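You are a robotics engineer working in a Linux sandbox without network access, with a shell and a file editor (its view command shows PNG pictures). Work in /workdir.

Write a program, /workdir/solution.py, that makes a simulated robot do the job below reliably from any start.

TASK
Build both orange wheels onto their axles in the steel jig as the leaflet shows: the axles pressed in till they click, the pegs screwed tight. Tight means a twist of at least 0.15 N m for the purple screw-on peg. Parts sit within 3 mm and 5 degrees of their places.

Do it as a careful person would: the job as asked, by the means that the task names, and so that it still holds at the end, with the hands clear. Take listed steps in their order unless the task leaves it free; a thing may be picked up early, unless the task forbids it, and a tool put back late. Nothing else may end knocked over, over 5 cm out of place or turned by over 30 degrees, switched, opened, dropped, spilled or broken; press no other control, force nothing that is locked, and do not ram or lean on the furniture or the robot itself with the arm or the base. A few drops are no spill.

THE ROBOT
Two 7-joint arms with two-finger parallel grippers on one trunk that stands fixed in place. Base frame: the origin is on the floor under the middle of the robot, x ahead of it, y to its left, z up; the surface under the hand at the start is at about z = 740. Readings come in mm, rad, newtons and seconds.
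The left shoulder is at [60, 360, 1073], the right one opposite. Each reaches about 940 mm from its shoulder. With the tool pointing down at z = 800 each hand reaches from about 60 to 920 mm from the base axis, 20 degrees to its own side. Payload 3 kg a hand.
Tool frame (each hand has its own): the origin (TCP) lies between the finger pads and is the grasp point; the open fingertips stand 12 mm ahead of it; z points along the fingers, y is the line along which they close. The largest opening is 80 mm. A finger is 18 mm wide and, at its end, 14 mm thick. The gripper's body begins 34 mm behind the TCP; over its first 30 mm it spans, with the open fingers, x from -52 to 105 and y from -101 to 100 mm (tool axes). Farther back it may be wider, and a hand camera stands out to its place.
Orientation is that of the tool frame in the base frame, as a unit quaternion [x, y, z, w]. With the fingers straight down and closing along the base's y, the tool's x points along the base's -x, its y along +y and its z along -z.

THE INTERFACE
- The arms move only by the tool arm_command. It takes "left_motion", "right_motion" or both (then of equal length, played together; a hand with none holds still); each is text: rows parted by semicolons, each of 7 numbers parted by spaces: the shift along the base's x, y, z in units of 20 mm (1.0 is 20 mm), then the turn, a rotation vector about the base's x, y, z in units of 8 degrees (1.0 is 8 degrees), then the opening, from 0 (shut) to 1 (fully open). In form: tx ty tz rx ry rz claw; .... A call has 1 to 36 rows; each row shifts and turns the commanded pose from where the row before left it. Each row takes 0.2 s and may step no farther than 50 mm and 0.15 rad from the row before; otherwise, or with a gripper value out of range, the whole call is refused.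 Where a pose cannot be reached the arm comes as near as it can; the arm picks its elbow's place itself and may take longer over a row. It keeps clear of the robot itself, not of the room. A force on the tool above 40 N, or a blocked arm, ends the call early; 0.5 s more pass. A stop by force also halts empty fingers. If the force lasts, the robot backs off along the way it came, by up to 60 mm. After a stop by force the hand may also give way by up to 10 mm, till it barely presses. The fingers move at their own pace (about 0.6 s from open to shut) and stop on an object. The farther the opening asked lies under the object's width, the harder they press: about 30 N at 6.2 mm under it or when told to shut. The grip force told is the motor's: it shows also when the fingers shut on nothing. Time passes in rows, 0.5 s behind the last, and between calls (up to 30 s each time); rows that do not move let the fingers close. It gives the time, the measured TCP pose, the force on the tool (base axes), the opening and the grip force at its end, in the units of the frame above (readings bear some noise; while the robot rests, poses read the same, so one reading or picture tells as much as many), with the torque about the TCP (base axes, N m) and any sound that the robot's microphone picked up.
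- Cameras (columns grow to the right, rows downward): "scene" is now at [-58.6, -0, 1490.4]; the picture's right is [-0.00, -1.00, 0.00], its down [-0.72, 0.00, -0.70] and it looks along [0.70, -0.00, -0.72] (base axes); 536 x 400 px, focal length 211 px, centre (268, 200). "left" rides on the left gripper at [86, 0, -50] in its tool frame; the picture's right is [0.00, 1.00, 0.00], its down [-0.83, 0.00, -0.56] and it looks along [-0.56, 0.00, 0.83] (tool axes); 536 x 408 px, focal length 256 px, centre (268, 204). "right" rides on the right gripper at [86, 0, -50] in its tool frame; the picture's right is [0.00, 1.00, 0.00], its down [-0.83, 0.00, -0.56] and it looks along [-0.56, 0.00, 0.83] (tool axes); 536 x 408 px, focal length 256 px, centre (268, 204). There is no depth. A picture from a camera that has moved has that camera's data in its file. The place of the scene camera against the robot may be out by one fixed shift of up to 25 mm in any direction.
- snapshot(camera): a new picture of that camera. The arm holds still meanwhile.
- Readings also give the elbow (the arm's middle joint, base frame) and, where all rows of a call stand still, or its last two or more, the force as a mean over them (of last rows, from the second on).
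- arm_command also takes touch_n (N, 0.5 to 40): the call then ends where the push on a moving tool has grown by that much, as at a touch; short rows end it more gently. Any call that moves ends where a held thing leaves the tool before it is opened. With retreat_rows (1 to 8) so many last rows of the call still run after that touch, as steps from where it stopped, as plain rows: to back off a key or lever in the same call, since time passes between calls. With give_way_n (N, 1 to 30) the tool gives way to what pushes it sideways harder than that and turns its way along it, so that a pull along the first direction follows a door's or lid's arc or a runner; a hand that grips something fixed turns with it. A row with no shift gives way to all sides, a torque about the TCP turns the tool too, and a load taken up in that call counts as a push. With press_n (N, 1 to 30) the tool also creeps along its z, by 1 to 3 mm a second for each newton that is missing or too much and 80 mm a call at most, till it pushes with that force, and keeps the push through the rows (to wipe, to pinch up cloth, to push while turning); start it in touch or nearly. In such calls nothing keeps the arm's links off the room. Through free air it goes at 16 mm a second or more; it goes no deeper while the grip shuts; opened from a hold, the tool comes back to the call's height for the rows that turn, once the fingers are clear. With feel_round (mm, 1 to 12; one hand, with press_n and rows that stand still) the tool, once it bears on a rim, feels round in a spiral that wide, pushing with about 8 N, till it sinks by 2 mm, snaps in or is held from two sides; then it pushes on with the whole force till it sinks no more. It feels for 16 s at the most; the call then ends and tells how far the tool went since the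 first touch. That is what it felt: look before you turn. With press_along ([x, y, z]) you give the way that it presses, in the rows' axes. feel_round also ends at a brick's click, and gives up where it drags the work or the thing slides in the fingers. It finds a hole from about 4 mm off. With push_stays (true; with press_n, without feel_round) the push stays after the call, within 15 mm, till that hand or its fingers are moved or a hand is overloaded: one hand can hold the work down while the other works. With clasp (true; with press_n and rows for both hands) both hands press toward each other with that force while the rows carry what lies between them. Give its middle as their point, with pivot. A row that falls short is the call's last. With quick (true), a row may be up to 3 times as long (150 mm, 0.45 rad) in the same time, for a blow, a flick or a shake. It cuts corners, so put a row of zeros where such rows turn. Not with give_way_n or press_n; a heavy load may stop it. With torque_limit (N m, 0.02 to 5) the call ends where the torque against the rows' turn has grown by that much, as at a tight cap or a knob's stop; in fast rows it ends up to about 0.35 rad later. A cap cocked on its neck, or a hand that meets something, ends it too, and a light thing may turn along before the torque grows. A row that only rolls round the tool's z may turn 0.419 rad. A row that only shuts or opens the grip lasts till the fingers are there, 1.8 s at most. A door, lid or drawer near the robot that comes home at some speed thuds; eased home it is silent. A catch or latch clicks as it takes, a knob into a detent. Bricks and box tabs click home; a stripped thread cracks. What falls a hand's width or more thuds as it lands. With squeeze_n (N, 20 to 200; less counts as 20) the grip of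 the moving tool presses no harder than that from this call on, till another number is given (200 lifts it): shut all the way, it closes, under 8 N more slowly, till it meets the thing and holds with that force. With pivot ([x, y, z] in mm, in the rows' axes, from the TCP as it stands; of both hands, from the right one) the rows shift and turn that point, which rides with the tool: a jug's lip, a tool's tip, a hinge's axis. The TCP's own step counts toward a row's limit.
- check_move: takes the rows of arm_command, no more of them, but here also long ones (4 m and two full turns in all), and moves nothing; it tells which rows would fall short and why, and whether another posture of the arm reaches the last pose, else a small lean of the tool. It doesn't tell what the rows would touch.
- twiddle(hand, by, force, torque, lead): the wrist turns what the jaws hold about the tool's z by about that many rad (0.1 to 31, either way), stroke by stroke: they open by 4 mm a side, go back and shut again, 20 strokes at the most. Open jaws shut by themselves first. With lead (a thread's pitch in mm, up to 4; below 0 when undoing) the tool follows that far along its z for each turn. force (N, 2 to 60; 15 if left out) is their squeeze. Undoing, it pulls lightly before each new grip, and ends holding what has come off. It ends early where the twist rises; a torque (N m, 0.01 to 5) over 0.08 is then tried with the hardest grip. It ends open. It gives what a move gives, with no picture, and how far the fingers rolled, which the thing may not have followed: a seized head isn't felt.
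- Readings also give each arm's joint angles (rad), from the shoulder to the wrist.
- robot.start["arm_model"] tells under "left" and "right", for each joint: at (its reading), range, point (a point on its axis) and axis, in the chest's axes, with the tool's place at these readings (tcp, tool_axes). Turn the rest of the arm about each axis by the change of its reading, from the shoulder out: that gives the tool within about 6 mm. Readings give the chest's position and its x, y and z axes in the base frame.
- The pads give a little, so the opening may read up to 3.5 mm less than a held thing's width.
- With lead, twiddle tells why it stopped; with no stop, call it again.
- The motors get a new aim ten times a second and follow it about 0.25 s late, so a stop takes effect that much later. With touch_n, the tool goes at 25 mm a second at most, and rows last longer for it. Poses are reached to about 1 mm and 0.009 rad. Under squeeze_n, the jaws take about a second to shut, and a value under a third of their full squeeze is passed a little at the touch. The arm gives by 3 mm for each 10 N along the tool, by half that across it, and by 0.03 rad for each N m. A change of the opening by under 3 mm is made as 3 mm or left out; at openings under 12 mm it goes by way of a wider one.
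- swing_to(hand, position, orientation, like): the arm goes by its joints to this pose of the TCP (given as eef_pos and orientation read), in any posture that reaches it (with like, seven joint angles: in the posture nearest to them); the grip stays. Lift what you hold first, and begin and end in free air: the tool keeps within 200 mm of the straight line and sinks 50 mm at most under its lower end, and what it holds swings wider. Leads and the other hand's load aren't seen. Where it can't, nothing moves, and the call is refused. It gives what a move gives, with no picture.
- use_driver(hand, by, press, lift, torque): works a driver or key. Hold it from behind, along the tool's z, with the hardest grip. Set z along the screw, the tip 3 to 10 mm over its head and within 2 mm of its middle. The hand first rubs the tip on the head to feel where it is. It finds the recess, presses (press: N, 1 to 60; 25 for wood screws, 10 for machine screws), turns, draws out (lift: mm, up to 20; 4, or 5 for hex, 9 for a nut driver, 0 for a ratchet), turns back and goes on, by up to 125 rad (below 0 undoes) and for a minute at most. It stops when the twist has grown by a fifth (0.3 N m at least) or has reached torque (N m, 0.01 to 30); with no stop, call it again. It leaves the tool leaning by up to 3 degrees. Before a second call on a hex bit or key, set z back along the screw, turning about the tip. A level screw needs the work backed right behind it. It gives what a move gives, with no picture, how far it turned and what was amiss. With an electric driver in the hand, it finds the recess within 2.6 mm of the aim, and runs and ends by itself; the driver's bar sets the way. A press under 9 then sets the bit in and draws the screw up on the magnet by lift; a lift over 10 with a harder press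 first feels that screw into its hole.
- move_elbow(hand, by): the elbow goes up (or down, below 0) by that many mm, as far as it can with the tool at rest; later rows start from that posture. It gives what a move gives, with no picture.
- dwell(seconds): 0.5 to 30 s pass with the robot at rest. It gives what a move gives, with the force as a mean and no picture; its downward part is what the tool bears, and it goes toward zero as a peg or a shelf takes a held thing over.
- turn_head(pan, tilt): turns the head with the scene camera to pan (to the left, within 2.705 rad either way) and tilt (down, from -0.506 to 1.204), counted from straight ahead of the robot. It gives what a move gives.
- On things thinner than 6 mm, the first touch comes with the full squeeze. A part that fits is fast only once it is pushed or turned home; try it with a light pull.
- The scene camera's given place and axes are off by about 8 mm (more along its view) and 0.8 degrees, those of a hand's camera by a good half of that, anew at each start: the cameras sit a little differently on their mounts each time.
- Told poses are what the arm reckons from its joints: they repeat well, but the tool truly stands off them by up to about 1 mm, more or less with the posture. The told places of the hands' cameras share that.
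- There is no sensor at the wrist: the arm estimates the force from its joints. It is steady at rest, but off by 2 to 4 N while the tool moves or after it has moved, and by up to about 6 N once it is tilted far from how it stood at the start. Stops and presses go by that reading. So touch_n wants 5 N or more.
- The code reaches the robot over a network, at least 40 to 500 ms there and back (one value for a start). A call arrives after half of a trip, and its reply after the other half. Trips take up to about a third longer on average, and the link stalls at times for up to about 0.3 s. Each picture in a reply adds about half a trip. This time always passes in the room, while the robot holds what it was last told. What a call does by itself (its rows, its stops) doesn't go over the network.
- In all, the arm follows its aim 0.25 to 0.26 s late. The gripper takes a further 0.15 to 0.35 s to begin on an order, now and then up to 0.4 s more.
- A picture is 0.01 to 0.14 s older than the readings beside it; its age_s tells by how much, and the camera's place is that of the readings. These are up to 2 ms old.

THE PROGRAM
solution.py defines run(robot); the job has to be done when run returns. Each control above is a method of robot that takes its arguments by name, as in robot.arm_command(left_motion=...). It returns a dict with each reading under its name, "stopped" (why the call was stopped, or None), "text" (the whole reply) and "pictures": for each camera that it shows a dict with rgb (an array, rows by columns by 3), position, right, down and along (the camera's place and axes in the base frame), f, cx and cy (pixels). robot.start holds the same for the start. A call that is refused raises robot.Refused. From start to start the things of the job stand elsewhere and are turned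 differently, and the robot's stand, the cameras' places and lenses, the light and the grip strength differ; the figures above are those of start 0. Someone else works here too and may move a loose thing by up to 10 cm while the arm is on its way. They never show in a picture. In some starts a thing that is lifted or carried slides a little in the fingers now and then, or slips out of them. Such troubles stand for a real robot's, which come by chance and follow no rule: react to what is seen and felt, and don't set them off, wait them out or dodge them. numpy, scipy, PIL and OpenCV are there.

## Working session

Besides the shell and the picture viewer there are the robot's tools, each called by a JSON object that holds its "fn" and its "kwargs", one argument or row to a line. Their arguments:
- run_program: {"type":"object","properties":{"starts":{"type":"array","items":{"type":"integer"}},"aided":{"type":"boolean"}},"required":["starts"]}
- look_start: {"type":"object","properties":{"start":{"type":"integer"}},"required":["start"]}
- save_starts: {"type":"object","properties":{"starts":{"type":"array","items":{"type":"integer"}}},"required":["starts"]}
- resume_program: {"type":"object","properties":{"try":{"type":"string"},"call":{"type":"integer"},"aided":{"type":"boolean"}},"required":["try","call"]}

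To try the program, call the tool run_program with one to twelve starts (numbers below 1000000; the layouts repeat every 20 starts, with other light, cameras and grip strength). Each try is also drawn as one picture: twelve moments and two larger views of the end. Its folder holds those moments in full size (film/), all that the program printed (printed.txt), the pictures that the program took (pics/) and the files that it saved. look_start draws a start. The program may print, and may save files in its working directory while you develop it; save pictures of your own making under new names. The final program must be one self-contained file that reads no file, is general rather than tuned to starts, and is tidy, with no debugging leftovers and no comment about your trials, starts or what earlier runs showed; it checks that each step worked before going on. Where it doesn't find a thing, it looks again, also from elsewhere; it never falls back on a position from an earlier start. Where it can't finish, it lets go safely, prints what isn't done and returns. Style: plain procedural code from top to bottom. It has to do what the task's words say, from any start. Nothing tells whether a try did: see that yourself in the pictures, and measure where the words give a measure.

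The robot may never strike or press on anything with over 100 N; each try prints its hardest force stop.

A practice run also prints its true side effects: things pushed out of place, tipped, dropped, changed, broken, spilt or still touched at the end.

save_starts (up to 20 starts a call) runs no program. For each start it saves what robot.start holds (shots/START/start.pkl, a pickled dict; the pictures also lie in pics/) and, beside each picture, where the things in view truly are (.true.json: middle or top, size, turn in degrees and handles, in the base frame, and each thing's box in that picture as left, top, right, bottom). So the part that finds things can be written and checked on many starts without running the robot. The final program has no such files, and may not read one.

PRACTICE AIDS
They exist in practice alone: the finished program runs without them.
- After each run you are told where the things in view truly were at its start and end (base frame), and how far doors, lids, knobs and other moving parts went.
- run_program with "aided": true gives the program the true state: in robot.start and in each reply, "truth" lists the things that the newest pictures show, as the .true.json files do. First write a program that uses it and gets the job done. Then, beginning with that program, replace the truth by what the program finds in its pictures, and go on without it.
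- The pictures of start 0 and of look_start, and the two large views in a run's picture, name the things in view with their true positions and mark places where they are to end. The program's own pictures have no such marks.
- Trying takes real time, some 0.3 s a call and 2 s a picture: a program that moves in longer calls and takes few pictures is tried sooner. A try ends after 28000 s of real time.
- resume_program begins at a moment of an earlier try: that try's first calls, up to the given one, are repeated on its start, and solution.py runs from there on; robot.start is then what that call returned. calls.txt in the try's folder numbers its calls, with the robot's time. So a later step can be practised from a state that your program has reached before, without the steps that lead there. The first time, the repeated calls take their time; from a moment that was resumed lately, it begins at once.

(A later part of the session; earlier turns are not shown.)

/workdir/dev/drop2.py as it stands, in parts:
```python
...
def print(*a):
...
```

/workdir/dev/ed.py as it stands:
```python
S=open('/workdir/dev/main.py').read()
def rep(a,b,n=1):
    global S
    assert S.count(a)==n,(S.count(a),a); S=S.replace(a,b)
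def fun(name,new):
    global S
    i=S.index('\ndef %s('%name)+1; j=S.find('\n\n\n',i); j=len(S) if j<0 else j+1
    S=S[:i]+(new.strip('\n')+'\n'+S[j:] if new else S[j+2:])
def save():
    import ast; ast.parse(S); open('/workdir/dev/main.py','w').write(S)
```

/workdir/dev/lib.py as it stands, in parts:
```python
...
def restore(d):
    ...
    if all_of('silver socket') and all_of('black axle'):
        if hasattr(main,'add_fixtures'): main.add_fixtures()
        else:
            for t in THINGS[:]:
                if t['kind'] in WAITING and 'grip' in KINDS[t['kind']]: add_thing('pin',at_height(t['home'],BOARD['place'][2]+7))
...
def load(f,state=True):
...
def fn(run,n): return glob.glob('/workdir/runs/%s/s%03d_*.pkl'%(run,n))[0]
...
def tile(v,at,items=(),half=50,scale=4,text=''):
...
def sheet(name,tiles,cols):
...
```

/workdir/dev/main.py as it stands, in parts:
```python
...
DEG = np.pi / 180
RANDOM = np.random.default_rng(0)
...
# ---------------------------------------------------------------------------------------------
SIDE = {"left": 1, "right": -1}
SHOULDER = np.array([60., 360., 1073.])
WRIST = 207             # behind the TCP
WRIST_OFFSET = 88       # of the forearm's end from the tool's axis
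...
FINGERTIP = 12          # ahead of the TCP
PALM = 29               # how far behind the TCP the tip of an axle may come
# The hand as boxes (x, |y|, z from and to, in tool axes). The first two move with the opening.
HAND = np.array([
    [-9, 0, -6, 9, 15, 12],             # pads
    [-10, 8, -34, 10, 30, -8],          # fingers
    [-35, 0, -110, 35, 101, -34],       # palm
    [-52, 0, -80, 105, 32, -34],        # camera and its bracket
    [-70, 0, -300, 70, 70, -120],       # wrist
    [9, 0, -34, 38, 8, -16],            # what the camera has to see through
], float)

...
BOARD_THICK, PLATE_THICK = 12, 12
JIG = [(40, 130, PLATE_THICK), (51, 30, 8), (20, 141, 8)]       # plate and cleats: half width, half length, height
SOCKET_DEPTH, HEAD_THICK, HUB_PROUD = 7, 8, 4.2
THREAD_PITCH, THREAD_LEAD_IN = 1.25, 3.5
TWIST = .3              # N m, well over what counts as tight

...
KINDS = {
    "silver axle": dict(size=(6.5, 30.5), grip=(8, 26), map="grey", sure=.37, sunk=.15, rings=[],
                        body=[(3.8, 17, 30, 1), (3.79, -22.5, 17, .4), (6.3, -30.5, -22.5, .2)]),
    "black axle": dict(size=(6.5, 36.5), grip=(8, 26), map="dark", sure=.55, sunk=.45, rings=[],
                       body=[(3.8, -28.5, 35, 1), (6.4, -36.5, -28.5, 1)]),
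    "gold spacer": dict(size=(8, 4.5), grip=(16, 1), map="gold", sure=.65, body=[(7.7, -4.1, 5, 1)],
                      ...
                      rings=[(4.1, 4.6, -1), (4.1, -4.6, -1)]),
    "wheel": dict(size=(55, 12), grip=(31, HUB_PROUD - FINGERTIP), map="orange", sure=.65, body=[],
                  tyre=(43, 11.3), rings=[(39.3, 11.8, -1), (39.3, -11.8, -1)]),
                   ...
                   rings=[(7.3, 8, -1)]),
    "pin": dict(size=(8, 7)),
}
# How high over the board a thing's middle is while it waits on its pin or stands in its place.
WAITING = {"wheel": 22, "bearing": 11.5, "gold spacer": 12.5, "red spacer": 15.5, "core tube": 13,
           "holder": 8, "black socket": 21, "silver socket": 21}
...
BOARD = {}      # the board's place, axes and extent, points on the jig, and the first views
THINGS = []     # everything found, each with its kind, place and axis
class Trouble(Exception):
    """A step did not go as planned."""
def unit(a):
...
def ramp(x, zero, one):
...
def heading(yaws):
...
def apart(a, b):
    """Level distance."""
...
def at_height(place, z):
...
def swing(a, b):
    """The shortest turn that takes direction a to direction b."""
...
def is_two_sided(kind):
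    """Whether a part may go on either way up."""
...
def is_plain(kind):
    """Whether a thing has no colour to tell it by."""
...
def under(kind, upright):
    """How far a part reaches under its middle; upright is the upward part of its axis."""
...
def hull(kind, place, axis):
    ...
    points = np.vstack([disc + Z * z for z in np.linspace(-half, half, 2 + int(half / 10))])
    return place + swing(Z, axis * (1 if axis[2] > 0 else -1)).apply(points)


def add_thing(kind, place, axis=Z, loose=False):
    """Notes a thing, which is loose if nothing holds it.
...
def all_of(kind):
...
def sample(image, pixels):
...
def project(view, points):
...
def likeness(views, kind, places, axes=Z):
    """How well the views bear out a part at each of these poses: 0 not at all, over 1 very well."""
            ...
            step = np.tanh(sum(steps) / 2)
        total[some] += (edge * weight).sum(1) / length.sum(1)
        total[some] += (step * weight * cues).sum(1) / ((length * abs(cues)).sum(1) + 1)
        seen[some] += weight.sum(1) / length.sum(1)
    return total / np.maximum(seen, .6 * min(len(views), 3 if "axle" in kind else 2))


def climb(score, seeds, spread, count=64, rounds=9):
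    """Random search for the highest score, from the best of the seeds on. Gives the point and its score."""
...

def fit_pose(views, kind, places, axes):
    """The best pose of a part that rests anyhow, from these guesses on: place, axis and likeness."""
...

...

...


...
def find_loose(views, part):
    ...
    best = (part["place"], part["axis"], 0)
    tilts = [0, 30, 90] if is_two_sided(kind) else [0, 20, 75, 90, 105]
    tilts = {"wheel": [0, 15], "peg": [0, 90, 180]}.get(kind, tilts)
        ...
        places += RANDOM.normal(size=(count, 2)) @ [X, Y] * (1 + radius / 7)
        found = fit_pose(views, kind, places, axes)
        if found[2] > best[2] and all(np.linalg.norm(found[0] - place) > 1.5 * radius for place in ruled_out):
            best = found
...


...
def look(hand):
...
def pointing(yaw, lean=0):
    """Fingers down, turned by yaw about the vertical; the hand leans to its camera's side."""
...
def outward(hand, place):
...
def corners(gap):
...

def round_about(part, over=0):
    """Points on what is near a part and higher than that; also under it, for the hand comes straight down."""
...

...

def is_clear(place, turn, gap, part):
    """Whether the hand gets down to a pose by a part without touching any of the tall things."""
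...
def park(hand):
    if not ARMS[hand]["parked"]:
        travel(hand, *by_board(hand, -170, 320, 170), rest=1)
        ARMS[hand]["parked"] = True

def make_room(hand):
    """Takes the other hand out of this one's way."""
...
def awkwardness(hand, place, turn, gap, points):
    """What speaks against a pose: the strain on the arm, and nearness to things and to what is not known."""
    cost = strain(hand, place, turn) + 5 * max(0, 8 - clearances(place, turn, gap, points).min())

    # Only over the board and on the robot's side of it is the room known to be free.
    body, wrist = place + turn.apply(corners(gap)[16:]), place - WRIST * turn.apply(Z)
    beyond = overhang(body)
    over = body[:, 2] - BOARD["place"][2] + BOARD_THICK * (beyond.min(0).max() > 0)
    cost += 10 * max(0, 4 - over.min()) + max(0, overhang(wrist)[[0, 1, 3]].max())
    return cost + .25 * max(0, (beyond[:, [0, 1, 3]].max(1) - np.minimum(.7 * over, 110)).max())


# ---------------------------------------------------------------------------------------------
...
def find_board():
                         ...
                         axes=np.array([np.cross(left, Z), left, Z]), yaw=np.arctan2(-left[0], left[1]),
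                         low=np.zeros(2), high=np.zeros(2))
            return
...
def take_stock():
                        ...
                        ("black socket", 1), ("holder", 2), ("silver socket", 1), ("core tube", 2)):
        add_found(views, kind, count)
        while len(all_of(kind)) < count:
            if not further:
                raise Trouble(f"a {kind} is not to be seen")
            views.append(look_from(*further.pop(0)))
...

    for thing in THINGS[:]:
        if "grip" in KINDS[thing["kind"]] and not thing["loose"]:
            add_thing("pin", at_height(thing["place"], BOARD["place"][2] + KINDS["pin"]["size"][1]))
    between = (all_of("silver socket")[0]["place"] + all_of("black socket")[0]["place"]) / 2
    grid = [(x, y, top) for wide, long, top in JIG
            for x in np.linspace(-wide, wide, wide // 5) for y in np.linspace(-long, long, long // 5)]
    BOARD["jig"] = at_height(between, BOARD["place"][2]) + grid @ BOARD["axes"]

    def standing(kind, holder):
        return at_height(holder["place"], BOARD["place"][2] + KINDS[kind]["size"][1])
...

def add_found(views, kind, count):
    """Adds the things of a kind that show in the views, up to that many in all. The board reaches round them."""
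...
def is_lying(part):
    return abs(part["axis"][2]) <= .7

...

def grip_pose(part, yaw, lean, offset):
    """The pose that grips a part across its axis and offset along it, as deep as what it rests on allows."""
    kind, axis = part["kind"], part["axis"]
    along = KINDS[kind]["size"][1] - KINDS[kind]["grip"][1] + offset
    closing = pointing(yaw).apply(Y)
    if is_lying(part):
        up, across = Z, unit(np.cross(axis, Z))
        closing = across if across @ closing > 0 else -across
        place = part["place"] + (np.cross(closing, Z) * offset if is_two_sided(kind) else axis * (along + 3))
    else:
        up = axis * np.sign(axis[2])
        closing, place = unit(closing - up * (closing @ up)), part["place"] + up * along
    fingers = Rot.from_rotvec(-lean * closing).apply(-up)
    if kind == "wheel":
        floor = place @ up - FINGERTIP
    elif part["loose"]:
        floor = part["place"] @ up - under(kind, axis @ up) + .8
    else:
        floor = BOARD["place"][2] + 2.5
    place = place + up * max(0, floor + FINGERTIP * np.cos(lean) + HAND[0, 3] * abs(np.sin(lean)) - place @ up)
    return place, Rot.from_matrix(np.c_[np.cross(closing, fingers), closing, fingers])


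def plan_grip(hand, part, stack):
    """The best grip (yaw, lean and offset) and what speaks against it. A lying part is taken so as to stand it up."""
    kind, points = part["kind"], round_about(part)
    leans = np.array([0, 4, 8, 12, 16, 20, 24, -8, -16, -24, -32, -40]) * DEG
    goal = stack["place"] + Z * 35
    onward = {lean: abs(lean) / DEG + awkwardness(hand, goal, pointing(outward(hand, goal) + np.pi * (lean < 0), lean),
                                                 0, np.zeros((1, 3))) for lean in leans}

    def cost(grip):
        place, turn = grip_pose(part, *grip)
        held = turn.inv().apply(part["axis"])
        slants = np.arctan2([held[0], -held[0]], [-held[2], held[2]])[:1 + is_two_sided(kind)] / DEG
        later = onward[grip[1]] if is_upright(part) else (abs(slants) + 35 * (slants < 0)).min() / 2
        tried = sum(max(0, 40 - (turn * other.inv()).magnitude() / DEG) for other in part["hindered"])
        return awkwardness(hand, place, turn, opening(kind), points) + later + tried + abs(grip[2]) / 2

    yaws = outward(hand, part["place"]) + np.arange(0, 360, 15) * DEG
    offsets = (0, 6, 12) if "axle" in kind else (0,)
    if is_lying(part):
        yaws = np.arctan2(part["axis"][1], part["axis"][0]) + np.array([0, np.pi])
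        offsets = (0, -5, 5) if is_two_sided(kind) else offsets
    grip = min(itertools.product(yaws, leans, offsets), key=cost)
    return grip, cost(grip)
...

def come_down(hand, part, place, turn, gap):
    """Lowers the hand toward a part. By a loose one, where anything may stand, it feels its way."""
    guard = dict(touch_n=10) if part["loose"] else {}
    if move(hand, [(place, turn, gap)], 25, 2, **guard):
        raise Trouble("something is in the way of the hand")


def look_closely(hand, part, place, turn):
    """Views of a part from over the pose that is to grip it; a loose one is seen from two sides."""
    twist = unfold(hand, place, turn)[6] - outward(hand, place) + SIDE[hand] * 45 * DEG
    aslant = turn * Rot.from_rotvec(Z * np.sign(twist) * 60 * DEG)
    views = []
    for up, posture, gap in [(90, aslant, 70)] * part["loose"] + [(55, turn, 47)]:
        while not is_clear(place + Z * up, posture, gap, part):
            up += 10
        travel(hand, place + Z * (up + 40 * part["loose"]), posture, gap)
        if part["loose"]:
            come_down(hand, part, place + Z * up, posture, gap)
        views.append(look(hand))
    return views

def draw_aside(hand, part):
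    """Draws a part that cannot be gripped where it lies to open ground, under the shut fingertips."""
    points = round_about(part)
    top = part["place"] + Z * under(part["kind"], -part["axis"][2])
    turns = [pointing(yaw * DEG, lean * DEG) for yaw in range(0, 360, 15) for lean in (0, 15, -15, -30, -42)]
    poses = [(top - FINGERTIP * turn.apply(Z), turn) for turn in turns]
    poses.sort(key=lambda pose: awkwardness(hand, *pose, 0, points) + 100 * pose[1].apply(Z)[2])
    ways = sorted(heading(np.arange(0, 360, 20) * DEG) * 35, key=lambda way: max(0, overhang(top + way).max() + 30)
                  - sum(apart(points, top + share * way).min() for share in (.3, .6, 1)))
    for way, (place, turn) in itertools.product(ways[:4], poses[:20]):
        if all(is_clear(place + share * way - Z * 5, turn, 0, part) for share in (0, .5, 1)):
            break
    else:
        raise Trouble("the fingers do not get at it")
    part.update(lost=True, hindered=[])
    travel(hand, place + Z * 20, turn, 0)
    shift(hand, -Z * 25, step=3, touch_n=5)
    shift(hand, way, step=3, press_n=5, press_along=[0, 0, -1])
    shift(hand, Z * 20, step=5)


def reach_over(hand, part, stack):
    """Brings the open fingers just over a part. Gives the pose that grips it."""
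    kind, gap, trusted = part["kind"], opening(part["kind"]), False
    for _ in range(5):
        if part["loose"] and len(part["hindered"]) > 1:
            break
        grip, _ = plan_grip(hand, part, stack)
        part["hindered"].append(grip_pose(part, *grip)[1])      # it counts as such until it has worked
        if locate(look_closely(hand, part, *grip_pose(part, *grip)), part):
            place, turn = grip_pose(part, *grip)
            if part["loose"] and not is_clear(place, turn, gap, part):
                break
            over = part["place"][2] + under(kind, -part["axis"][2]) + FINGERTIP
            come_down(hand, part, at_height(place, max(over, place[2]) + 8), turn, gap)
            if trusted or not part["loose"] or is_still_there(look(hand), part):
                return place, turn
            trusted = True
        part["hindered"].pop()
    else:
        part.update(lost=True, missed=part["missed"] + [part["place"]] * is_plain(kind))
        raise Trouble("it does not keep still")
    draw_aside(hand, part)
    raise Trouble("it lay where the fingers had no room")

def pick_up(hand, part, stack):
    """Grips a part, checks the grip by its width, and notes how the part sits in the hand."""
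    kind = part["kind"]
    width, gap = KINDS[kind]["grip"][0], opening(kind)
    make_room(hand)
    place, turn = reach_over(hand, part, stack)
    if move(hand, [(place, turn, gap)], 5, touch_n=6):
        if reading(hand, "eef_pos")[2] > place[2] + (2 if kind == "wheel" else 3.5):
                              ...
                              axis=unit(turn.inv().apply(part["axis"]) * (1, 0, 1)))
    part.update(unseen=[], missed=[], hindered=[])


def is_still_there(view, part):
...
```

View /workdir/pics/a.png

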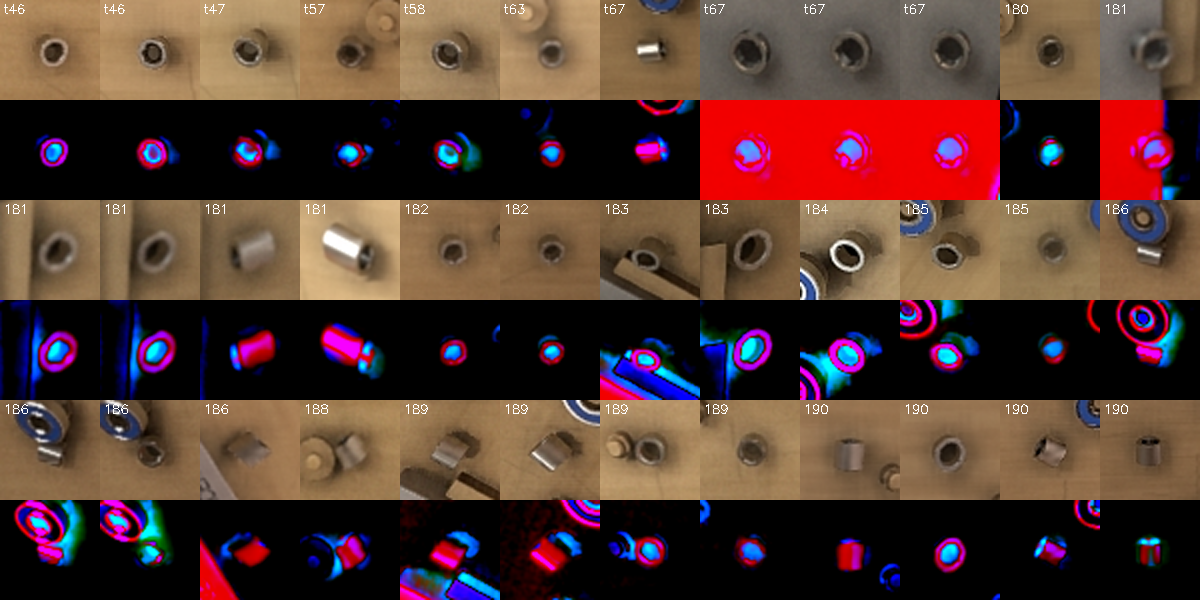

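```bash
cd /workdir/dev && export OMP_NUM_THREADS=1 OPENBLAS_NUM_THREADS=1 && cp main.py main_022.py && (python bench.py axle,spacer,bearing,peg,wheel > bench_before.txt; tail -1 bench_before.txt) && cat > e8.py <<'E'
from ed import *
rep('''    "wheel": dict(size=(55, 12)''','''    "lying tube": dict(map="grey", body=[(5.7, -5, 5, 1)], rings=[(4.1, 4.6, -1), (4.1, -4.6, -1)]),
    "wheel": dict(size=(55, 12)''')
rep('''    "pin": dict(size=(8, 7)),
''','''    "pin": dict(size=(7, 7)),
    "wide pin": dict(size=(10, 7)),
''')
rep('''    return total / np.maximum(seen, .6 * min(len(views), 3 if "axle" in kind else 2))
''','''    scores = total / np.maximum(seen, .6 * min(len(views), 3 if "axle" in kind else 2))
    lying = abs(axes[:, 2]) < .5
    if kind == "core tube" and lying.any():     # its bore may not show then, but its grey side does
        scores[lying] = np.maximum(scores[lying], likeness(views, "lying tube", places[lying], axes[lying]))
    return scores
''')
fun('fit_pose','''
def ground(places, doubt):
    """The height of the table, the board or the jig's plate: near an edge the lower (doubt -1) or the higher (1)."""
    on_board = overhang(places).max(-1) < 25 * doubt
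    on_plate = (abs((places - BOARD["plate"]) @ BOARD["axes"].T)[..., :2] - JIG[0][:2]).max(-1) < 3 * doubt
    return BOARD["place"][2] - BOARD_THICK * ~on_board + PLATE_THICK * on_plate


def fit_pose(views, kind, places, axes, settled=.04):
    """The best pose of a loose part from these guesses on, with its likeness; settled favours a square rest."""

    def score(poses):
        places, axes = poses[:, :3], unit(poses[:, 3:])
        over = places[:, 2] - under(kind, axes[:, 2]) - [ground(places, doubt) for doubt in (-1, 1)]
        square = np.exp(-(np.sin(2 * np.arccos(np.clip(axes[:, 2], -1, 1))) / .15) ** 2)
        resting = np.exp(-(abs(over).min(0) / 1.5) ** 2)
        return likeness(views, kind, places, axes) + settled * (square + resting - 2) - ramp(over[0], -2, -20)

    pose, best = climb(score, np.c_[places, axes], (1.5, 1.5, 1.5, .07, .07, .07), 96, 12)
    place, axis = pose[:3], unit(pose[3:])
    if score(np.r_[place, -axis][None])[0] > best + 1e-6 or (is_two_sided(kind) and axis[2] < 0):
        axis = -axis
    return place, Z if axis[2] > np.cos(4 * DEG) and kind != "wheel" else axis, best
''')
rep('''        found = fit_pose(views, kind, places, axes)
''','''        found = fit_pose(views, kind, places, axes, .15 if kind == "core tube" else .04)
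''')
rep('''low=np.zeros(2), high=np.zeros(2))''','''low=np.zeros(2), high=np.zeros(2), plate=np.zeros(3))''')
rep('''    for thing in THINGS[:]:
        if "grip" in KINDS[thing["kind"]] and not thing["loose"]:
            add_thing("pin", at_height(thing["place"], BOARD["place"][2] + KINDS["pin"]["size"][1]))
    between = (all_of("silver socket")[0]["place"] + all_of("black socket")[0]["place"]) / 2
    grid = [(x, y, top) for wide, long, top in JIG
            for x in np.linspace(-wide, wide, wide // 5) for y in np.linspace(-long, long, long // 5)]
    BOARD["jig"] = at_height(between, BOARD["place"][2]) + grid @ BOARD["axes"]

    def standing''','''    add_fixtures()

    def standing''')
rep('''            add_found(views, kind, count)

    add_fixtures()
''','''            add_found(views, kind, count)
    add_fixtures()
''')
rep('''def add_found(views, kind, count):''','''def add_fixtures():
    """Notes the pins that the parts wait on, and the jig under the sockets."""
    for thing in THINGS[:]:
        if thing["kind"] in WAITING and "grip" in KINDS[thing["kind"]]:
            pin = "wide pin" if thing["kind"] in ("bearing", "wheel") else "pin"
            add_thing(pin, at_height(thing["home"], BOARD["place"][2] + KINDS[pin]["size"][1]))
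    between = (all_of("silver socket")[0]["place"] + all_of("black socket")[0]["place"]) / 2
    grid = [(x, y, top) for wide, long, top in JIG
            for x in np.linspace(-wide, wide, wide // 5) for y in np.linspace(-long, long, long // 5)]
    BOARD["plate"] = at_height(between, BOARD["place"][2])
    BOARD["jig"] = BOARD["plate"] + grid @ BOARD["axes"]


def add_found(views, kind, count):''')
save()
E
python e8.py && python bench.py core | sed 's/  */ /g; s/\. / /g; s/\.\]/]/g' | cut -c1-170
```

```text
155 ok 107 phantoms 22 unseen 20 t 3.7
015_67 core t 52 [653 221 757.5] 90  x
022_186 core t 48 [538 280 758] 90  x
022_186 core t 80 [542 278 758] 90 x  low0.58  OK1.10/1
022_186 core t 106 [511 -16 758] 90 low0.58 low0.69  OK0.99/1
022_188 core t 57 [617 367 758] 90 low0.66 x  .
022_189 core t 56 [688 141 758] 90 low0.66 OK0.79/1
022_189 core t 62 [667 142 757.5] 90 low0.68
022_190 core t 45 [511 251 758] 90  low0.74
022_190 core t 76 [ 558 -290 758] 90 low0.67 low0.61 low0.66 P0.84[781 129 747]
36 ok 24 phantoms 1 unseen 14 t 2.3
```

```bash
cd /workdir/dev && export OMP_NUM_THREADS=1 OPENBLAS_NUM_THREADS=1 && cat > t35.py <<'E'
from lib import *
T=[]
for run,n0,p in (('022_start188',57,[617,367,758.]),('022_start186',106,[511,-16,758.]),('022_start190',76,[558,-290,758.]),('022_start189',62,[667,142,757.5])):
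    load(fn(run,n0)); p=np.array(p); vs=[load(fn(run,n),False) for n in range(n0,n0+3)]
    def best(views,kind):
        f=lambda x: likeness(views,kind,p+x[:,:3],heading(x[:,3]))
        return climb(f,RANDOM.normal(size=(4000,4))*(1,1,.6,2),(.5,.5,.3,.1))
    x,s=best(vs,'lying tube')
    print(run,x,'%.2f'%s,['%.2f/%.2f'%(likeness([v],'lying tube',p+x[:3],heading(x[3:]))[0],best([v],'lying tube')[1]) for v in vs])
    for v in vs:
        g=dict(v,rgb=(np.dstack([v['grey']]*3)*255).astype(np.uint8)); it=[('lying tube',p+x[:3],heading(x[3:])[0])]
        T+=[tile(v,p,it,half=20,scale=5),tile(g,p,it,half=20,scale=5)]
sheet('a',T,6)
E
python t35.py
```

```text
022_start188 [-0.3 -0.2  0.3 -2.5] 0.68 ['0.65/0.78', '0.85/0.90', '0.54/0.83']
022_start186 [-0.5  0.6 -0.6  0.3] 0.51 ['0.22/0.40', '0.39/0.48', '0.57/0.58']
022_start190 [ 0.3  0.1 -1.2  3.2] 0.54 ['0.61/0.63', '0.50/0.50', '0.51/0.54']
022_start189 [ 0.4 -0.   0.5  3. ] 0.57 ['0.57/0.57', '0.06/0.29', '0.55/0.65']
```

View /workdir/pics/a.png

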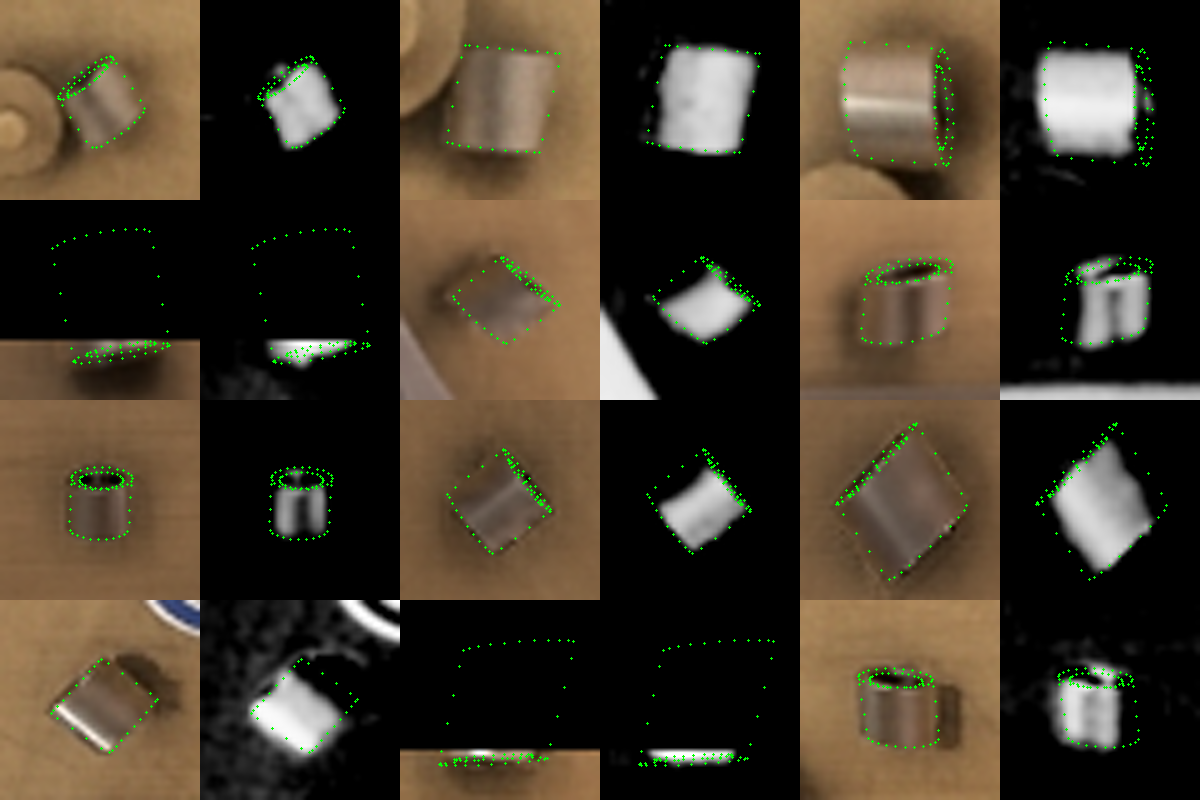

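```bash
cd /workdir/dev && export OMP_NUM_THREADS=1 OPENBLAS_NUM_THREADS=1 && cat > e9.py <<'E'
from ed import *
rep('''    "lying tube": dict(map="grey", body=[(5.7, -5, 5, 1)], rings=[(4.1, 4.6, -1), (4.1, -4.6, -1)]),
''','')
rep('''    scores = total / np.maximum(seen, .6 * min(len(views), 3 if "axle" in kind else 2))
    lying = abs(axes[:, 2]) < .5
    if kind == "core tube" and lying.any():     # its bore may not show then, but its grey side does
        scores[lying] = np.maximum(scores[lying], likeness(views, "lying tube", places[lying], axes[lying]))
    return scores
''','''    return total / np.maximum(seen, .6 * min(len(views), 3 if "axle" in kind else 2))
''')
rep('''        total[some] += (edge * weight).sum(1) / length.sum(1)
''','''        if kind == "core tube":         # when it lies, its side shows as a grey patch
            middle = project(view, places[some])[:, None]
            inner, outer = (sample(view["grey"], middle + k * (points - middle)) for k in (.4, 1.6))
            edge += .6 * np.maximum(0, (inner - outer).mean(1, keepdims=True)) * (1 - axes[some, 2:] ** 2)
        total[some] += (edge * weight).sum(1) / length.sum(1)
''')
save()
E
python e9.py && python bench.py core all | sed 's/  */ /g; s/\. / /g; s/\.\]/]/g' | cut -c1-170; cat bench_before.txt | sed 's/  */ /g; s/\. / /g; s/\.\]/]/g' | cut -c1-170
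```

```text
012_46 core t 56 [520 421 765] 4 
012_46 core t 63 [ 520 -249 765] 5 
012_47 core t 152 [ 622 -299 765] 3 
012_57 core t 57 [635 185 757] 0 
012_58 core t 47 [ 522 -399 765] 2 
014_63 core t 48 [590 312 757] 180 OK1.18/1
015_67 core t 52 [653 221 757.5] 90  OK0.91/1
015_67 core t 225 [657 -74 769] 0 OK1.07/0
015_67 core t 230 [659 -71 769] 0 OK1.06/1
015_67 core t 235 [658 -64 769] 0 OK1.18/1
022_180 core t 63 [ 536 -202 757] 0 OK1.28/1
022_181 core t 67 [619 161 769] 180 OK0.98/1
022_181 core t 72 [614 187 757] 0 OK1.00/0
022_181 core t 81 [615 187 757] 0 OK0.96/0
022_181 core t 90 [613 197 757.5] 90 OK1.20/1
022_181 core t 105 [ 603 -143 758] 90 OK1.38/1
022_182 core t 70 [577 347 757] 0 OK1.28/1
022_182 core t 75 [598 341 757] 180 OK1.20/1
022_183 core t 46 [604 187 757] 0 OK1.24/2
022_183 core t 53 [601 186 757] 0 OK1.34/1
022_184 core t 67 [531 204 757] 0 OK1.36/0
022_185 core t 62 [692 270 757] 0  OK1.05/1
022_185 core t 72 [ 692 -131 757] 0 OK1.12/1
022_186 core t 48 [538 280 758] 90  OK0.78/2
022_186 core t 80 [542 278 758] 90 low0.71  OK0.90/1
022_186 core t 97 [544 288 757] 0 OK1.01/1
022_186 core t 106 [511 -16 758] 90 OK0.93/1
022_188 core t 57 [617 367 758] 90 OK0.99/1
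022_189 core t 56 [688 141 758] 90 OK1.04/1
022_189 core t 62 [667 142 757.5] 90 OK1.04/1
022_189 core t 80 [ 673 -335 757] 0 OK1.32/1
022_189 core t 85 [ 688 -326 757] 0 OK1.28/1
022_190 core t 45 [511 251 758] 90  OK1.13/1
022_190 core t 51 [499 246 757] 180 P0.90[766 34 759]
022_190 core t 68 [ 545 -276 758] 90 OK1.52/1
022_190 core t 76 [ 558 -290 758] 90 OK1.02/1
36 ok 30 phantoms 1 unseen 1 t 1.9
012_46 bearin 47 [ 521 -179 763.5] 0 P1.27[ 524 -177 757]
012_46 red sp 93 [596 350 767.5] 0 P1.37[599 348 758]
012_50 red sp 57 [595 201 767.5] 0 P1.29[598 199 759]
012_51 gold s 52 [ 596 -259 764.5] 0 P1.24[ 599 -254 757]
012_54 wheel 37 [ 796 -344 774] 0 P1.14[ 800 -344 769]
012_58 red sp 25 [ 596 -329 767.5] 0 P1.32[ 600 -327 759]
012_58 bearin 34 [521 201 763.5] 0 P1.24[524 201 755]
014_63 silver 14 [726 -83 782.5] 0 x
014_66 silver 14 [659 58 757] 93 x
014_67 silver 14 [692 62 794.5] 0 x
014_68 gold s 54 [670 178 768.5] 0 P1.29[673 180 758]
014_70 silver 14 [584 -41 769] 93  low0.29 x
014_70 black 58 [ 776 -111 745] 92 x x x P0.64[ 765 -115 757]
014_71 peg 186 [ 578 -305 775] 0 low0.80  OK1.30/1
015_66 black 25 [678 161 757.5] 92 low0.54
015_67 silver 14 [ 822 -144 766] 111 P0.65[ 831 -137 758]
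015_69 silver 31 [ 565 -154 745.5] 93    P0.51[ 585 -182 771]
015_69 red sp 55 [ 719 -113 771.5] 0 P1.35[ 724 -116 761]
015_69 red sp 60 [ 711 -105 771.5] 0 P1.36[ 716 -107 761]
015_70 bearin 42 [ 23 171 49.5] 0    x   x     x
015_70 bearin 67 [ -354 -1008 11] 90       x     .
022_180 gold s 31 [593 129 771.5] 90 P1.13[597 130 759]
022_182 bearin 47 [662 136 762.5] 50 x x x x   OK0.86/1
022_183 gold s 24 [633 162 768.5] 0 P1.25[638 164 756]
022_184 gold s 24 [578 108 768.5] 0 P1.26[583 111 756]
022_184 gold s 49 [581 123 766] 22 P1.21[584 126 758]
022_184 red sp 58 [ 550 -113 771.5] 90 P1.30[ 552 -114 764]
022_185 bearin 43 [703 200 767.5] 0 P1.18[706 202 758]
022_185 bearin 48 [671 196 763] 64 low0.47
022_187 gold s 24 [671 131 768.5] 0 P1.24[675 131 758]
022_187 gold s 30 [649 122 768.5] 0 P1.31[650 122 756]
022_187 gold s 40 [650 119 768.5] 0 P1.27[652 119 756]
022_191 bearin 41 [540 130 762] 50 x OK0.87/0
155 ok 107 phantoms 22 unseen 20 t 3.7
```

```bash
cd /workdir/dev && export OMP_NUM_THREADS=1 OPENBLAS_NUM_THREADS=1 && cat > e10.py <<'E'
from ed import *
rep('''    return place + swing(Z, axis * (1 if axis[2] > 0 else -1)).apply(points)
''','''    if "axle" in kind:                  # only its head is that wide
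        points[len(disc):, :2] *= SHAFT / radius
    return place + swing(Z, axis).apply(points)
''')
rep('''SOCKET_DEPTH, HEAD_THICK, HUB_PROUD = 7, 8, 4.2
''','''SOCKET_DEPTH, HEAD_THICK, HUB_PROUD = 7, 8, 4.2
SHAFT = 4               # radius of an axle
''')
rep('''SIDE = {"left": 1, "right": -1}
''','''SIDE = {"left": 1, "right": -1}
OTHER = {"left": "right", "right": "left"}
''')
rep('''# The hand as boxes''','''PARKED = (-170, 320, 170)       # where a hand waits, as by_board takes it
HANDS_APART = 245
# The hand as boxes''')
rep('''*by_board(hand, -170, 320, 170), rest=1''','''*by_board(hand, *PARKED), rest=1''')
fun('make_room','')
import ed
ed.S=ed.S.replace('make_room(hand)','park(OTHER[hand])')
rep('''tilts = [0, 30, 90] if''','''tilts = [0, 30, 55, 90] if''')
fun('round_about','''
def round_about(part):
    """Points on what is near a part; also under it, for the hand comes straight down."""
    points = obstacles(part)
    points = np.vstack([points[apart(points, part["place"]) < 220] - Z * down for down in (0, 25, 50)])
    return np.vstack([np.zeros(3), points[points[:, 2] > BOARD["place"][2] - BOARD_THICK]])
''')
fun('is_clear','''
def room(place, turn, gap, points):
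    """How near the solid parts of the hand come to the points."""
    return clearances(place, turn, gap, points)[:-1].min()
''')
rep('''    cost = strain(hand, place, turn) + 5 * max(0, 8 - clearances(place, turn, gap, points).min())

    # Only over the board and on the robot's side of it is the room known to be free.
    body, wrist = place + turn.apply(corners(gap)[16:]), place - WRIST * turn.apply(Z)
    beyond''','''    body, wrist = place + turn.apply(corners(gap)[16:]), place - WRIST * turn.apply(Z)
    clear = clearances(place, turn, gap, points)
    cost = strain(hand, place, turn) + 5 * max(0, 8 - clear.min()) + 250 * ramp(clear[:-1].min(), 3, 0)
    cost += 4 * max(0, HANDS_APART - apart([place, wrist], by_board(OTHER[hand], *PARKED)[0]).min())

    # Only over the board and on the robot's side of it is the room known to be free.
    beyond''')
rep('''"""What speaks against a pose: the strain on the arm, and nearness to things and to what is not known."""''',
    '''"""What speaks against a pose: the strain, and nearness to things, to the other hand and to what is not known."""''')
fun('grip_pose','''
def grip_pose(part, yaw, lean, offset):
    """The pose that grips a part across its axis, as deep as what it rests on allows.

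    The offset takes the grip along an axle, or to the side of a ring.
    """
    kind, axis = part["kind"], part["axis"]
    along = KINDS[kind]["size"][1] - KINDS[kind]["grip"][1]
    closing = pointing(yaw).apply(Y)
    if is_lying(part):
        up, across = Z, unit(np.cross(axis, Z))
        closing = across if across @ closing > 0 else -across
        place = part["place"] + axis * (0 if is_two_sided(kind) else along + 3)
    else:
        up = axis * np.sign(axis[2])
        closing, place = unit(closing - up * (closing @ up)), part["place"] + up * along
    place = place + offset * (np.cross(closing, up) if is_two_sided(kind) else axis)
    fingers = Rot.from_rotvec(-lean * closing).apply(-up)
    if kind == "wheel":
        floor = place @ up - FINGERTIP
    elif part["loose"]:
        floor = part["place"] @ up - under(kind, axis @ up) + (1.4 if is_lying(part) else 2)
    else:
        floor = BOARD["place"][2] + 2.5
    place = place + up * max(0, floor + FINGERTIP * np.cos(lean) + HAND[0, 3] * abs(np.sin(lean)) - place @ up)
    return place, Rot.from_matrix(np.c_[np.cross(closing, fingers), closing, fingers])


def grip_gaps(part):
    """The openings at which the fingers need room: by a loose part, also when they have closed."""
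    return [opening(part["kind"])] + [KINDS[part["kind"]]["grip"][0]] * part["loose"]


def has_room(part, grip):
    points = round_about(part)
    return not part["loose"] or all(room(*grip_pose(part, *grip), gap, points) > 1 for gap in grip_gaps(part))
''')
rep('''-24, -32, -40]) * DEG''','''-24, -32, -39, -45]) * DEG''')
rep('''        return awkwardness(hand, place, turn, opening(kind), points) + later + tried + abs(grip[2]) / 2

    yaws = outward(hand, part["place"]) + np.arange(0, 360, 15) * DEG
    offsets = (0, 6, 12) if "axle" in kind else (0,)
    if is_lying(part):
        yaws = np.arctan2(part["axis"][1], part["axis"][0]) + np.array([0, np.pi])
        offsets = (0, -5, 5) if is_two_sided(kind) else offsets
''','''        now = max(awkwardness(hand, place, turn, gap, points) for gap in grip_gaps(part))
        return now + later + tried + abs(grip[2]) * (4 if is_two_sided(kind) else .5)

    yaws, offsets = outward(hand, part["place"]) + np.arange(0, 360, 15) * DEG, [0]
    if is_lying(part):
        yaws = np.arctan2(part["axis"][1], part["axis"][0]) + np.array([0, np.pi])
    if "axle" in kind:
        offsets += [6, 12] + [-18, 20] * is_lying(part)
    elif part["loose"] and kind not in ("wheel", "peg"):
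        offsets += [-5, 5]
''')
rep('''    return abs(part["axis"][2]) <= .7''','''    return bool(abs(part["axis"][2]) <= .7)''')
fun('come_down','''
def come_down(hand, part, place, turn, gap):
    """Lowers the hand toward a part. By a loose one, where anything may stand, it feels its way."""
    guard = dict(touch_n=10) if part["loose"] else {}
    if move(hand, [(place, turn, gap)], 25, 2, **guard):
        raise Trouble("something is in the way of the hand")


def hover(hand, part, place, turn, gap):
    """Brings the hand to a pose over a part, or as much higher as the things round it ask for."""
    points = round_about(part)
    while room(place, turn, gap, points) < 4:
        place = place + Z * 5
    travel(hand, place + Z * 40 * part["loose"], turn, gap)
    if part["loose"]:
        come_down(hand, part, place, turn, gap)
''')
rep('''        while not is_clear(place + Z * up, posture, gap, part):
            up += 10
        travel(hand, place + Z * (up + 40 * part["loose"]), posture, gap)
        if part["loose"]:
            come_down(hand, part, place + Z * up, posture, gap)
        views''','''        hover(hand, part, place + Z * up, posture, gap)
        views''')
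fun('draw_aside','''
def draw_aside(hand, part):
    """Draws a part that cannot be gripped where it lies to open ground, under the shut fingertips."""
    top, foot = (part["place"] + up * Z * under(part["kind"], -up * part["axis"][2]) for up in (1, -1))
    points = round_about(part)
    points = np.vstack([np.zeros(3), points[points[:, 2] > foot[2] + 4]])

    def openness(way):
        free = sum(min(50, apart(points, foot + share * way).min()) for share in (.2, .5, 1))
        return free - 2 * abs(ground(foot + 1.3 * way, -1) - foot[2])

    def cost(pose):                     # the fingers sink on their way if the part stays behind
        return 100 * pose[1].apply(Z)[2] + sum(awkwardness(hand, pose[0] + share * (way + foot - top), pose[1], 0, points)
                                               for share in (0, .3, 1))

    way = max(heading(RANDOM.uniform(0, 2 * np.pi, 16)) * 35, key=openness)
    leans = np.array([0, 15, -15, -30, -42]) * DEG
    place, turn = min(((top - pointing(yaw, lean).apply([np.sign(lean) * 6, 0, FINGERTIP]), pointing(yaw, lean))
                       for yaw in np.arange(0, 360, 15) * DEG for lean in leans), key=cost)
    part.update(lost=True, hindered=[])
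    hover(hand, part, place + Z * 15, turn, 0)
    move(hand, [(place - Z * 5, turn, 0)], 3, touch_n=5)
    shift(hand, way, step=3, press_n=5, press_along=[0, 0, -1])
    shift(hand, Z * 20, step=5)
''')
fun('reach_over','''
def reach_over(hand, part, stack):
    """Brings the open fingers just over a part. Gives the grip to take it with."""
    kind, located, trusted = part["kind"], False, False
    for _ in range(6):
        grip, _ = plan_grip(hand, part, stack)
        if (part["loose"] and len(part["hindered"]) > 1) or (located and not has_room(part, grip)):
            draw_aside(hand, part)
            raise Trouble("it lay where the fingers had no room")
        part["hindered"].append(grip_pose(part, *grip)[1])      # it counts as such until it has worked
        located = locate(look_closely(hand, part, *grip_pose(part, *grip)), part)
        if located and has_room(part, grip):
            place, turn = grip_pose(part, *grip)
            over = part["place"][2] + under(kind, -part["axis"][2]) + FINGERTIP
            come_down(hand, part, at_height(place, max(over, place[2]) + 8), turn, opening(kind))
            if trusted or not part["loose"] or is_still_there(look(hand), part):
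                return grip
            trusted = True
        part["hindered"].pop()
    part.update(lost=True, missed=part["missed"] + [part["place"]] * is_plain(kind))
    raise Trouble("it does not keep still")
''')
rep('''    """Grips a part, checks the grip by its width, and notes how the part sits in the hand."""
''','''    """Grips a part, checks the grip by its width, and notes how the part sits. Tells if it can be built in so."""
''')
rep('''    place, turn = reach_over(hand, part, stack)
''','''    yaw, lean, offset = reach_over(hand, part, stack)
    place, turn = grip_pose(part, yaw, lean, offset)
''')
rep('''    part.update(unseen=[], missed=[], hindered=[])
''','''    part.update(unseen=[], missed=[], hindered=[])
    return is_upright(part) and not (is_two_sided(kind) and (offset or lean < -35 * DEG))
''')
rep('''            pick_up(hand, part, stack)
            if not is_upright(part):
                continue
''','''            if not pick_up(hand, part, stack):
                continue
''')
save()
E
python e10.py && cat > t36.py <<'E'
from lib import *
for run,n,kind,p,a in (('022_start183',22,'black axle',None,None),('022_start184',58,'red spacer',[550,-113,771.5],[-.6,-.8,0]),('022_start187',46,'gold spacer',[650,119,768.5],Z),
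   ('022_start181',29,'bearing',[605,148,767.5],Z),('022_start181',47,'bearing',[608,-75,767.5],Z),('022_start191',53,'bearing',[545,-168,767.5],Z),('022_start181',72,'core tube',[614,187,757.],Z),
   ('022_start186',60,'core tube',[538,280,758.],[.3,.95,0]),('021_start125',30,'bearing',[691.9,236.9,762.4],-Y),('022_start188',57,'core tube',[617,367,758.],[-.8,-.6,0]),('022_start184',58,'red spacer',[566,-105,771.5],Z),('022_start184',58,'red spacer',[566,-63,771.5],Z),('022_start184',58,'red spacer',[545,-84,771.5],Z),('022_start184',58,'red spacer',[587,-84,771.5],Z)):
    load(fn(run,n)); part=[t for t in all_of(kind) if (t['lost'] or t['loose']) and not t['stack']][-1]
    if p is not None: part.update(place=np.array(p,float),axis=unit(np.array(a,float)))
    part.update(loose=True,lost=False,hindered=[])
    stack=min((t['stack'] for t in THINGS if 'socket' in t['kind']),key=lambda s:apart(s['place'],part['place']))
    t=time.time(); h=choose_hand(part,stack); g,c=plan_grip(h,part,stack)
    print(run[-3:],kind,part['place'],h,np.round([g[0]/DEG,g[1]/DEG,g[2]]),'%.0f'%c,has_room(part,g),clearances(*grip_pose(part,*g),opening(kind),round_about(part)),'%.0f'%strain(h,*grip_pose(part,*g)),'%.1fs'%(time.time()-t))
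E
python t36.py; awk 'length>120' main.py
```

```text
183 black axle [645.  125.7 769. ] left [177.  12.  12.] 116 True [ 5.   5.7  6.2  3.5 74.2 -3.6] 11 0.4s
184 red spacer [ 550.  -113.   771.5] right [53. 24. -5.] 221 True [ 2.6 15.6 13.3  2.8 71.7 17. ] 55 0.3s
187 gold spacer [650.  119.  768.5] left [323.   0.   0.] 315 False [ 3.2  8.9 -4.8 -4.8 51.2 16.7] 1 2.6s
181 bearing [605.  148.  767.5] left [294.  16.  -5.] 88 True [ 2.7 17.7 17.1  5.2 79.  25.7] 3 2.8s
181 bearing [608.  -75.  767.5] right [87. 24.  0.] 70 True [ 4.2 15.7 16.4  5.3 58.1 23.3] 4 2.8s
191 bearing [ 545.  -168.   767.5] right [82. 24.  0.] 115 True [ 3.1 16.1 12.2  3.7 60.1 20.8] 15 2.5s
181 core tube [614. 187. 757.] left [268.   0.  -5.] 41 True [ 4.7 13.8 32.4 20.7 50.4 16.4] 5 0.8s
186 core tube [538. 280. 758.] left [252.  20.   0.] 355 False [-4.3  7.2 18.1 -2.5 55.8 15.2] 7 0.1s
125 bearing [691.9 236.9 762.4] left [-90.   0.  -5.] 85 True [ 5.1 14.1 33.1 20.3 50.1 15.1] 5 0.1s
188 core tube [617. 367. 758.] left [37. 12.  0.] 362 False [-6.2  6.6 23.1 21.6 99.8 14.5] 2 0.1s
184 red spacer [ 566.  -105.   771.5] right [87.  0.  0.] 319 False [ 3.  10.1 -5.  -5.  51.  17.2] 4 3.0s
184 red spacer [566.  -63.  771.5] right [90.  0.  0.] 314 False [ 3.  10.6 -3.9 -3.9 51.  -3.9] 4 2.9s
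184 red spacer [545.  -84.  771.5] right [360.   0.   0.] 313 False [ 3.  10.5 -4.2 -4.2 51.  17.2] 2 2.4s
184 red spacer [587.  -84.  771.5] right [358.   0.   0.] 315 False [ 3.  10.2 -4.6 -4.6 51.  -3.7] 2 2.5s
        return 100 * pose[1].apply(Z)[2] + sum(awkwardness(hand, pose[0] + share * (way + foot - top), pose[1], 0, points)
```

```bash
cd /workdir/dev && export OMP_NUM_THREADS=1 OPENBLAS_NUM_THREADS=1 && cat > e11.py <<'E'
from ed import *
rep('''    [-35, 0, -110, 35, 101, -34],       # palm
    [-52, 0, -80, 105, 32, -34],        # camera and its bracket
    [-70, 0, -300, 70, 70, -120],       # wrist
    [9, 0, -34, 38, 8, -16],            # what the camera has to see through
''','''    [-35, -101, -110, 35, 101, -34],    # palm
    [-52, -32, -80, 105, 32, -34],      # camera and its bracket
    [-70, -70, -300, 70, 70, -120],     # wrist
    [9, -8, -34, 38, 8, -16],           # what the camera has to see through
''')
rep('''# The hand as boxes (x, |y|, z from and to, in tool axes). The first two move with the opening.''',
    '''# The hand as boxes (x, y, z from and to, in tool axes). The first two are on both sides and move with the opening.''')
rep('''    def cost(pose):                     # the fingers sink on their way if the part stays behind
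        return 100 * pose[1].apply(Z)[2] + sum(awkwardness(hand, pose[0] + share * (way + foot - top), pose[1], 0, points)
                                               for share in (0, .3, 1))
''','''    def cost(pose):                     # the fingers sink on their way if the part stays behind
        path = pose[0] + np.array([0 * way, .4 * way, way + foot - top])
        return 100 * pose[1].apply(Z)[2] + sum(awkwardness(hand, place, pose[1], 0, points) for place in path)
''')
save()
E
python e11.py && cat >> t36.py <<'E'
    if not has_room(part,g):
        main.hover=lambda h,part,p,turn,gap: print('    drag',p-15*Z-part['place'],turn.apply(Z)*10,clearances(p-15*Z,turn,0,round_about(part)),'%.0f'%strain(h,p,turn),end=' ')
        main.move=lambda *a,**k: None
        main.shift=lambda h,by,**k: 'press_n' in k and print(by)
        draw_aside(h,part)
E
python t36.py | grep -B1 drag
```

```text
186 core tube [538. 280. 758.] left [252.  20.   0.] 355 False [-4.3  7.2 18.1 -2.5 55.8 15.2] 7 0.1s
    drag [ 0.   0.  17.9] [  0.  -0. -10.] [-2.4 17.6 24.6 43.6 60.6 25.6] 1 [ 29.9 -18.2   0. ]
--
188 core tube [617. 367. 758.] left [37. 12.  0.] 362 False [-6.2  6.6 23.1 21.6 99.8 14.5] 2 0.1s
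    drag [-0.7  2.6 19. ] [-0.7  2.5 -9.7] [ 2.8 13.9 15.9 24.9 86.2 24.5] 5 [-26.8  22.5   0. ]
184 red spacer [ 566.  -105.   771.5] right [72.  4.  0.] 371 False [  1.6   6.7 -14.9 -14.9  52.9  16.6] 3 2.9s
    drag [ 0.9 -3.4 20.9] [-1.7  6.5 -7.4] [ 3.8 12.7 16.6  6.6 52.   2.1] 7 [-25.  -24.5   0. ]
184 red spacer [566.  -63.  771.5] left [290.   4.   0.] 371 False [  0.8   6.7 -14.9 -14.9  52.9  16. ] 2 3.4s
    drag [ 1.9 -1.9 21.1] [ 1.8 -1.8 -9.7] [ -1.3   0.9 -12.9 -16.8  55.1  18.1] 0 [ 2.3 34.9  0. ]
184 red spacer [545.  -84.  771.5] right [375.   4.   0.] 369 False [  2.6   7.4 -14.9 -14.9  52.9  17.1] 1 3.1s
    drag [-3.1  1.8 20.9] [ 5.8 -3.3 -7.4] [ 2.1 11.2 15.   5.  57.4  1.5] 33 [-10.5  33.4   0. ]
184 red spacer [587.  -84.  771.5] left [200.   4.   0.] 377 False [  0.7   6.4 -14.9 -14.9  52.9  15.8] 8 2.5s
    drag [ 3.1  1.8 20.9] [-5.8 -3.3 -7.4] [ 1.9 11.2 14.9  5.  44.8  0.9] 5 [  7.8 -34.1   0. ]
```

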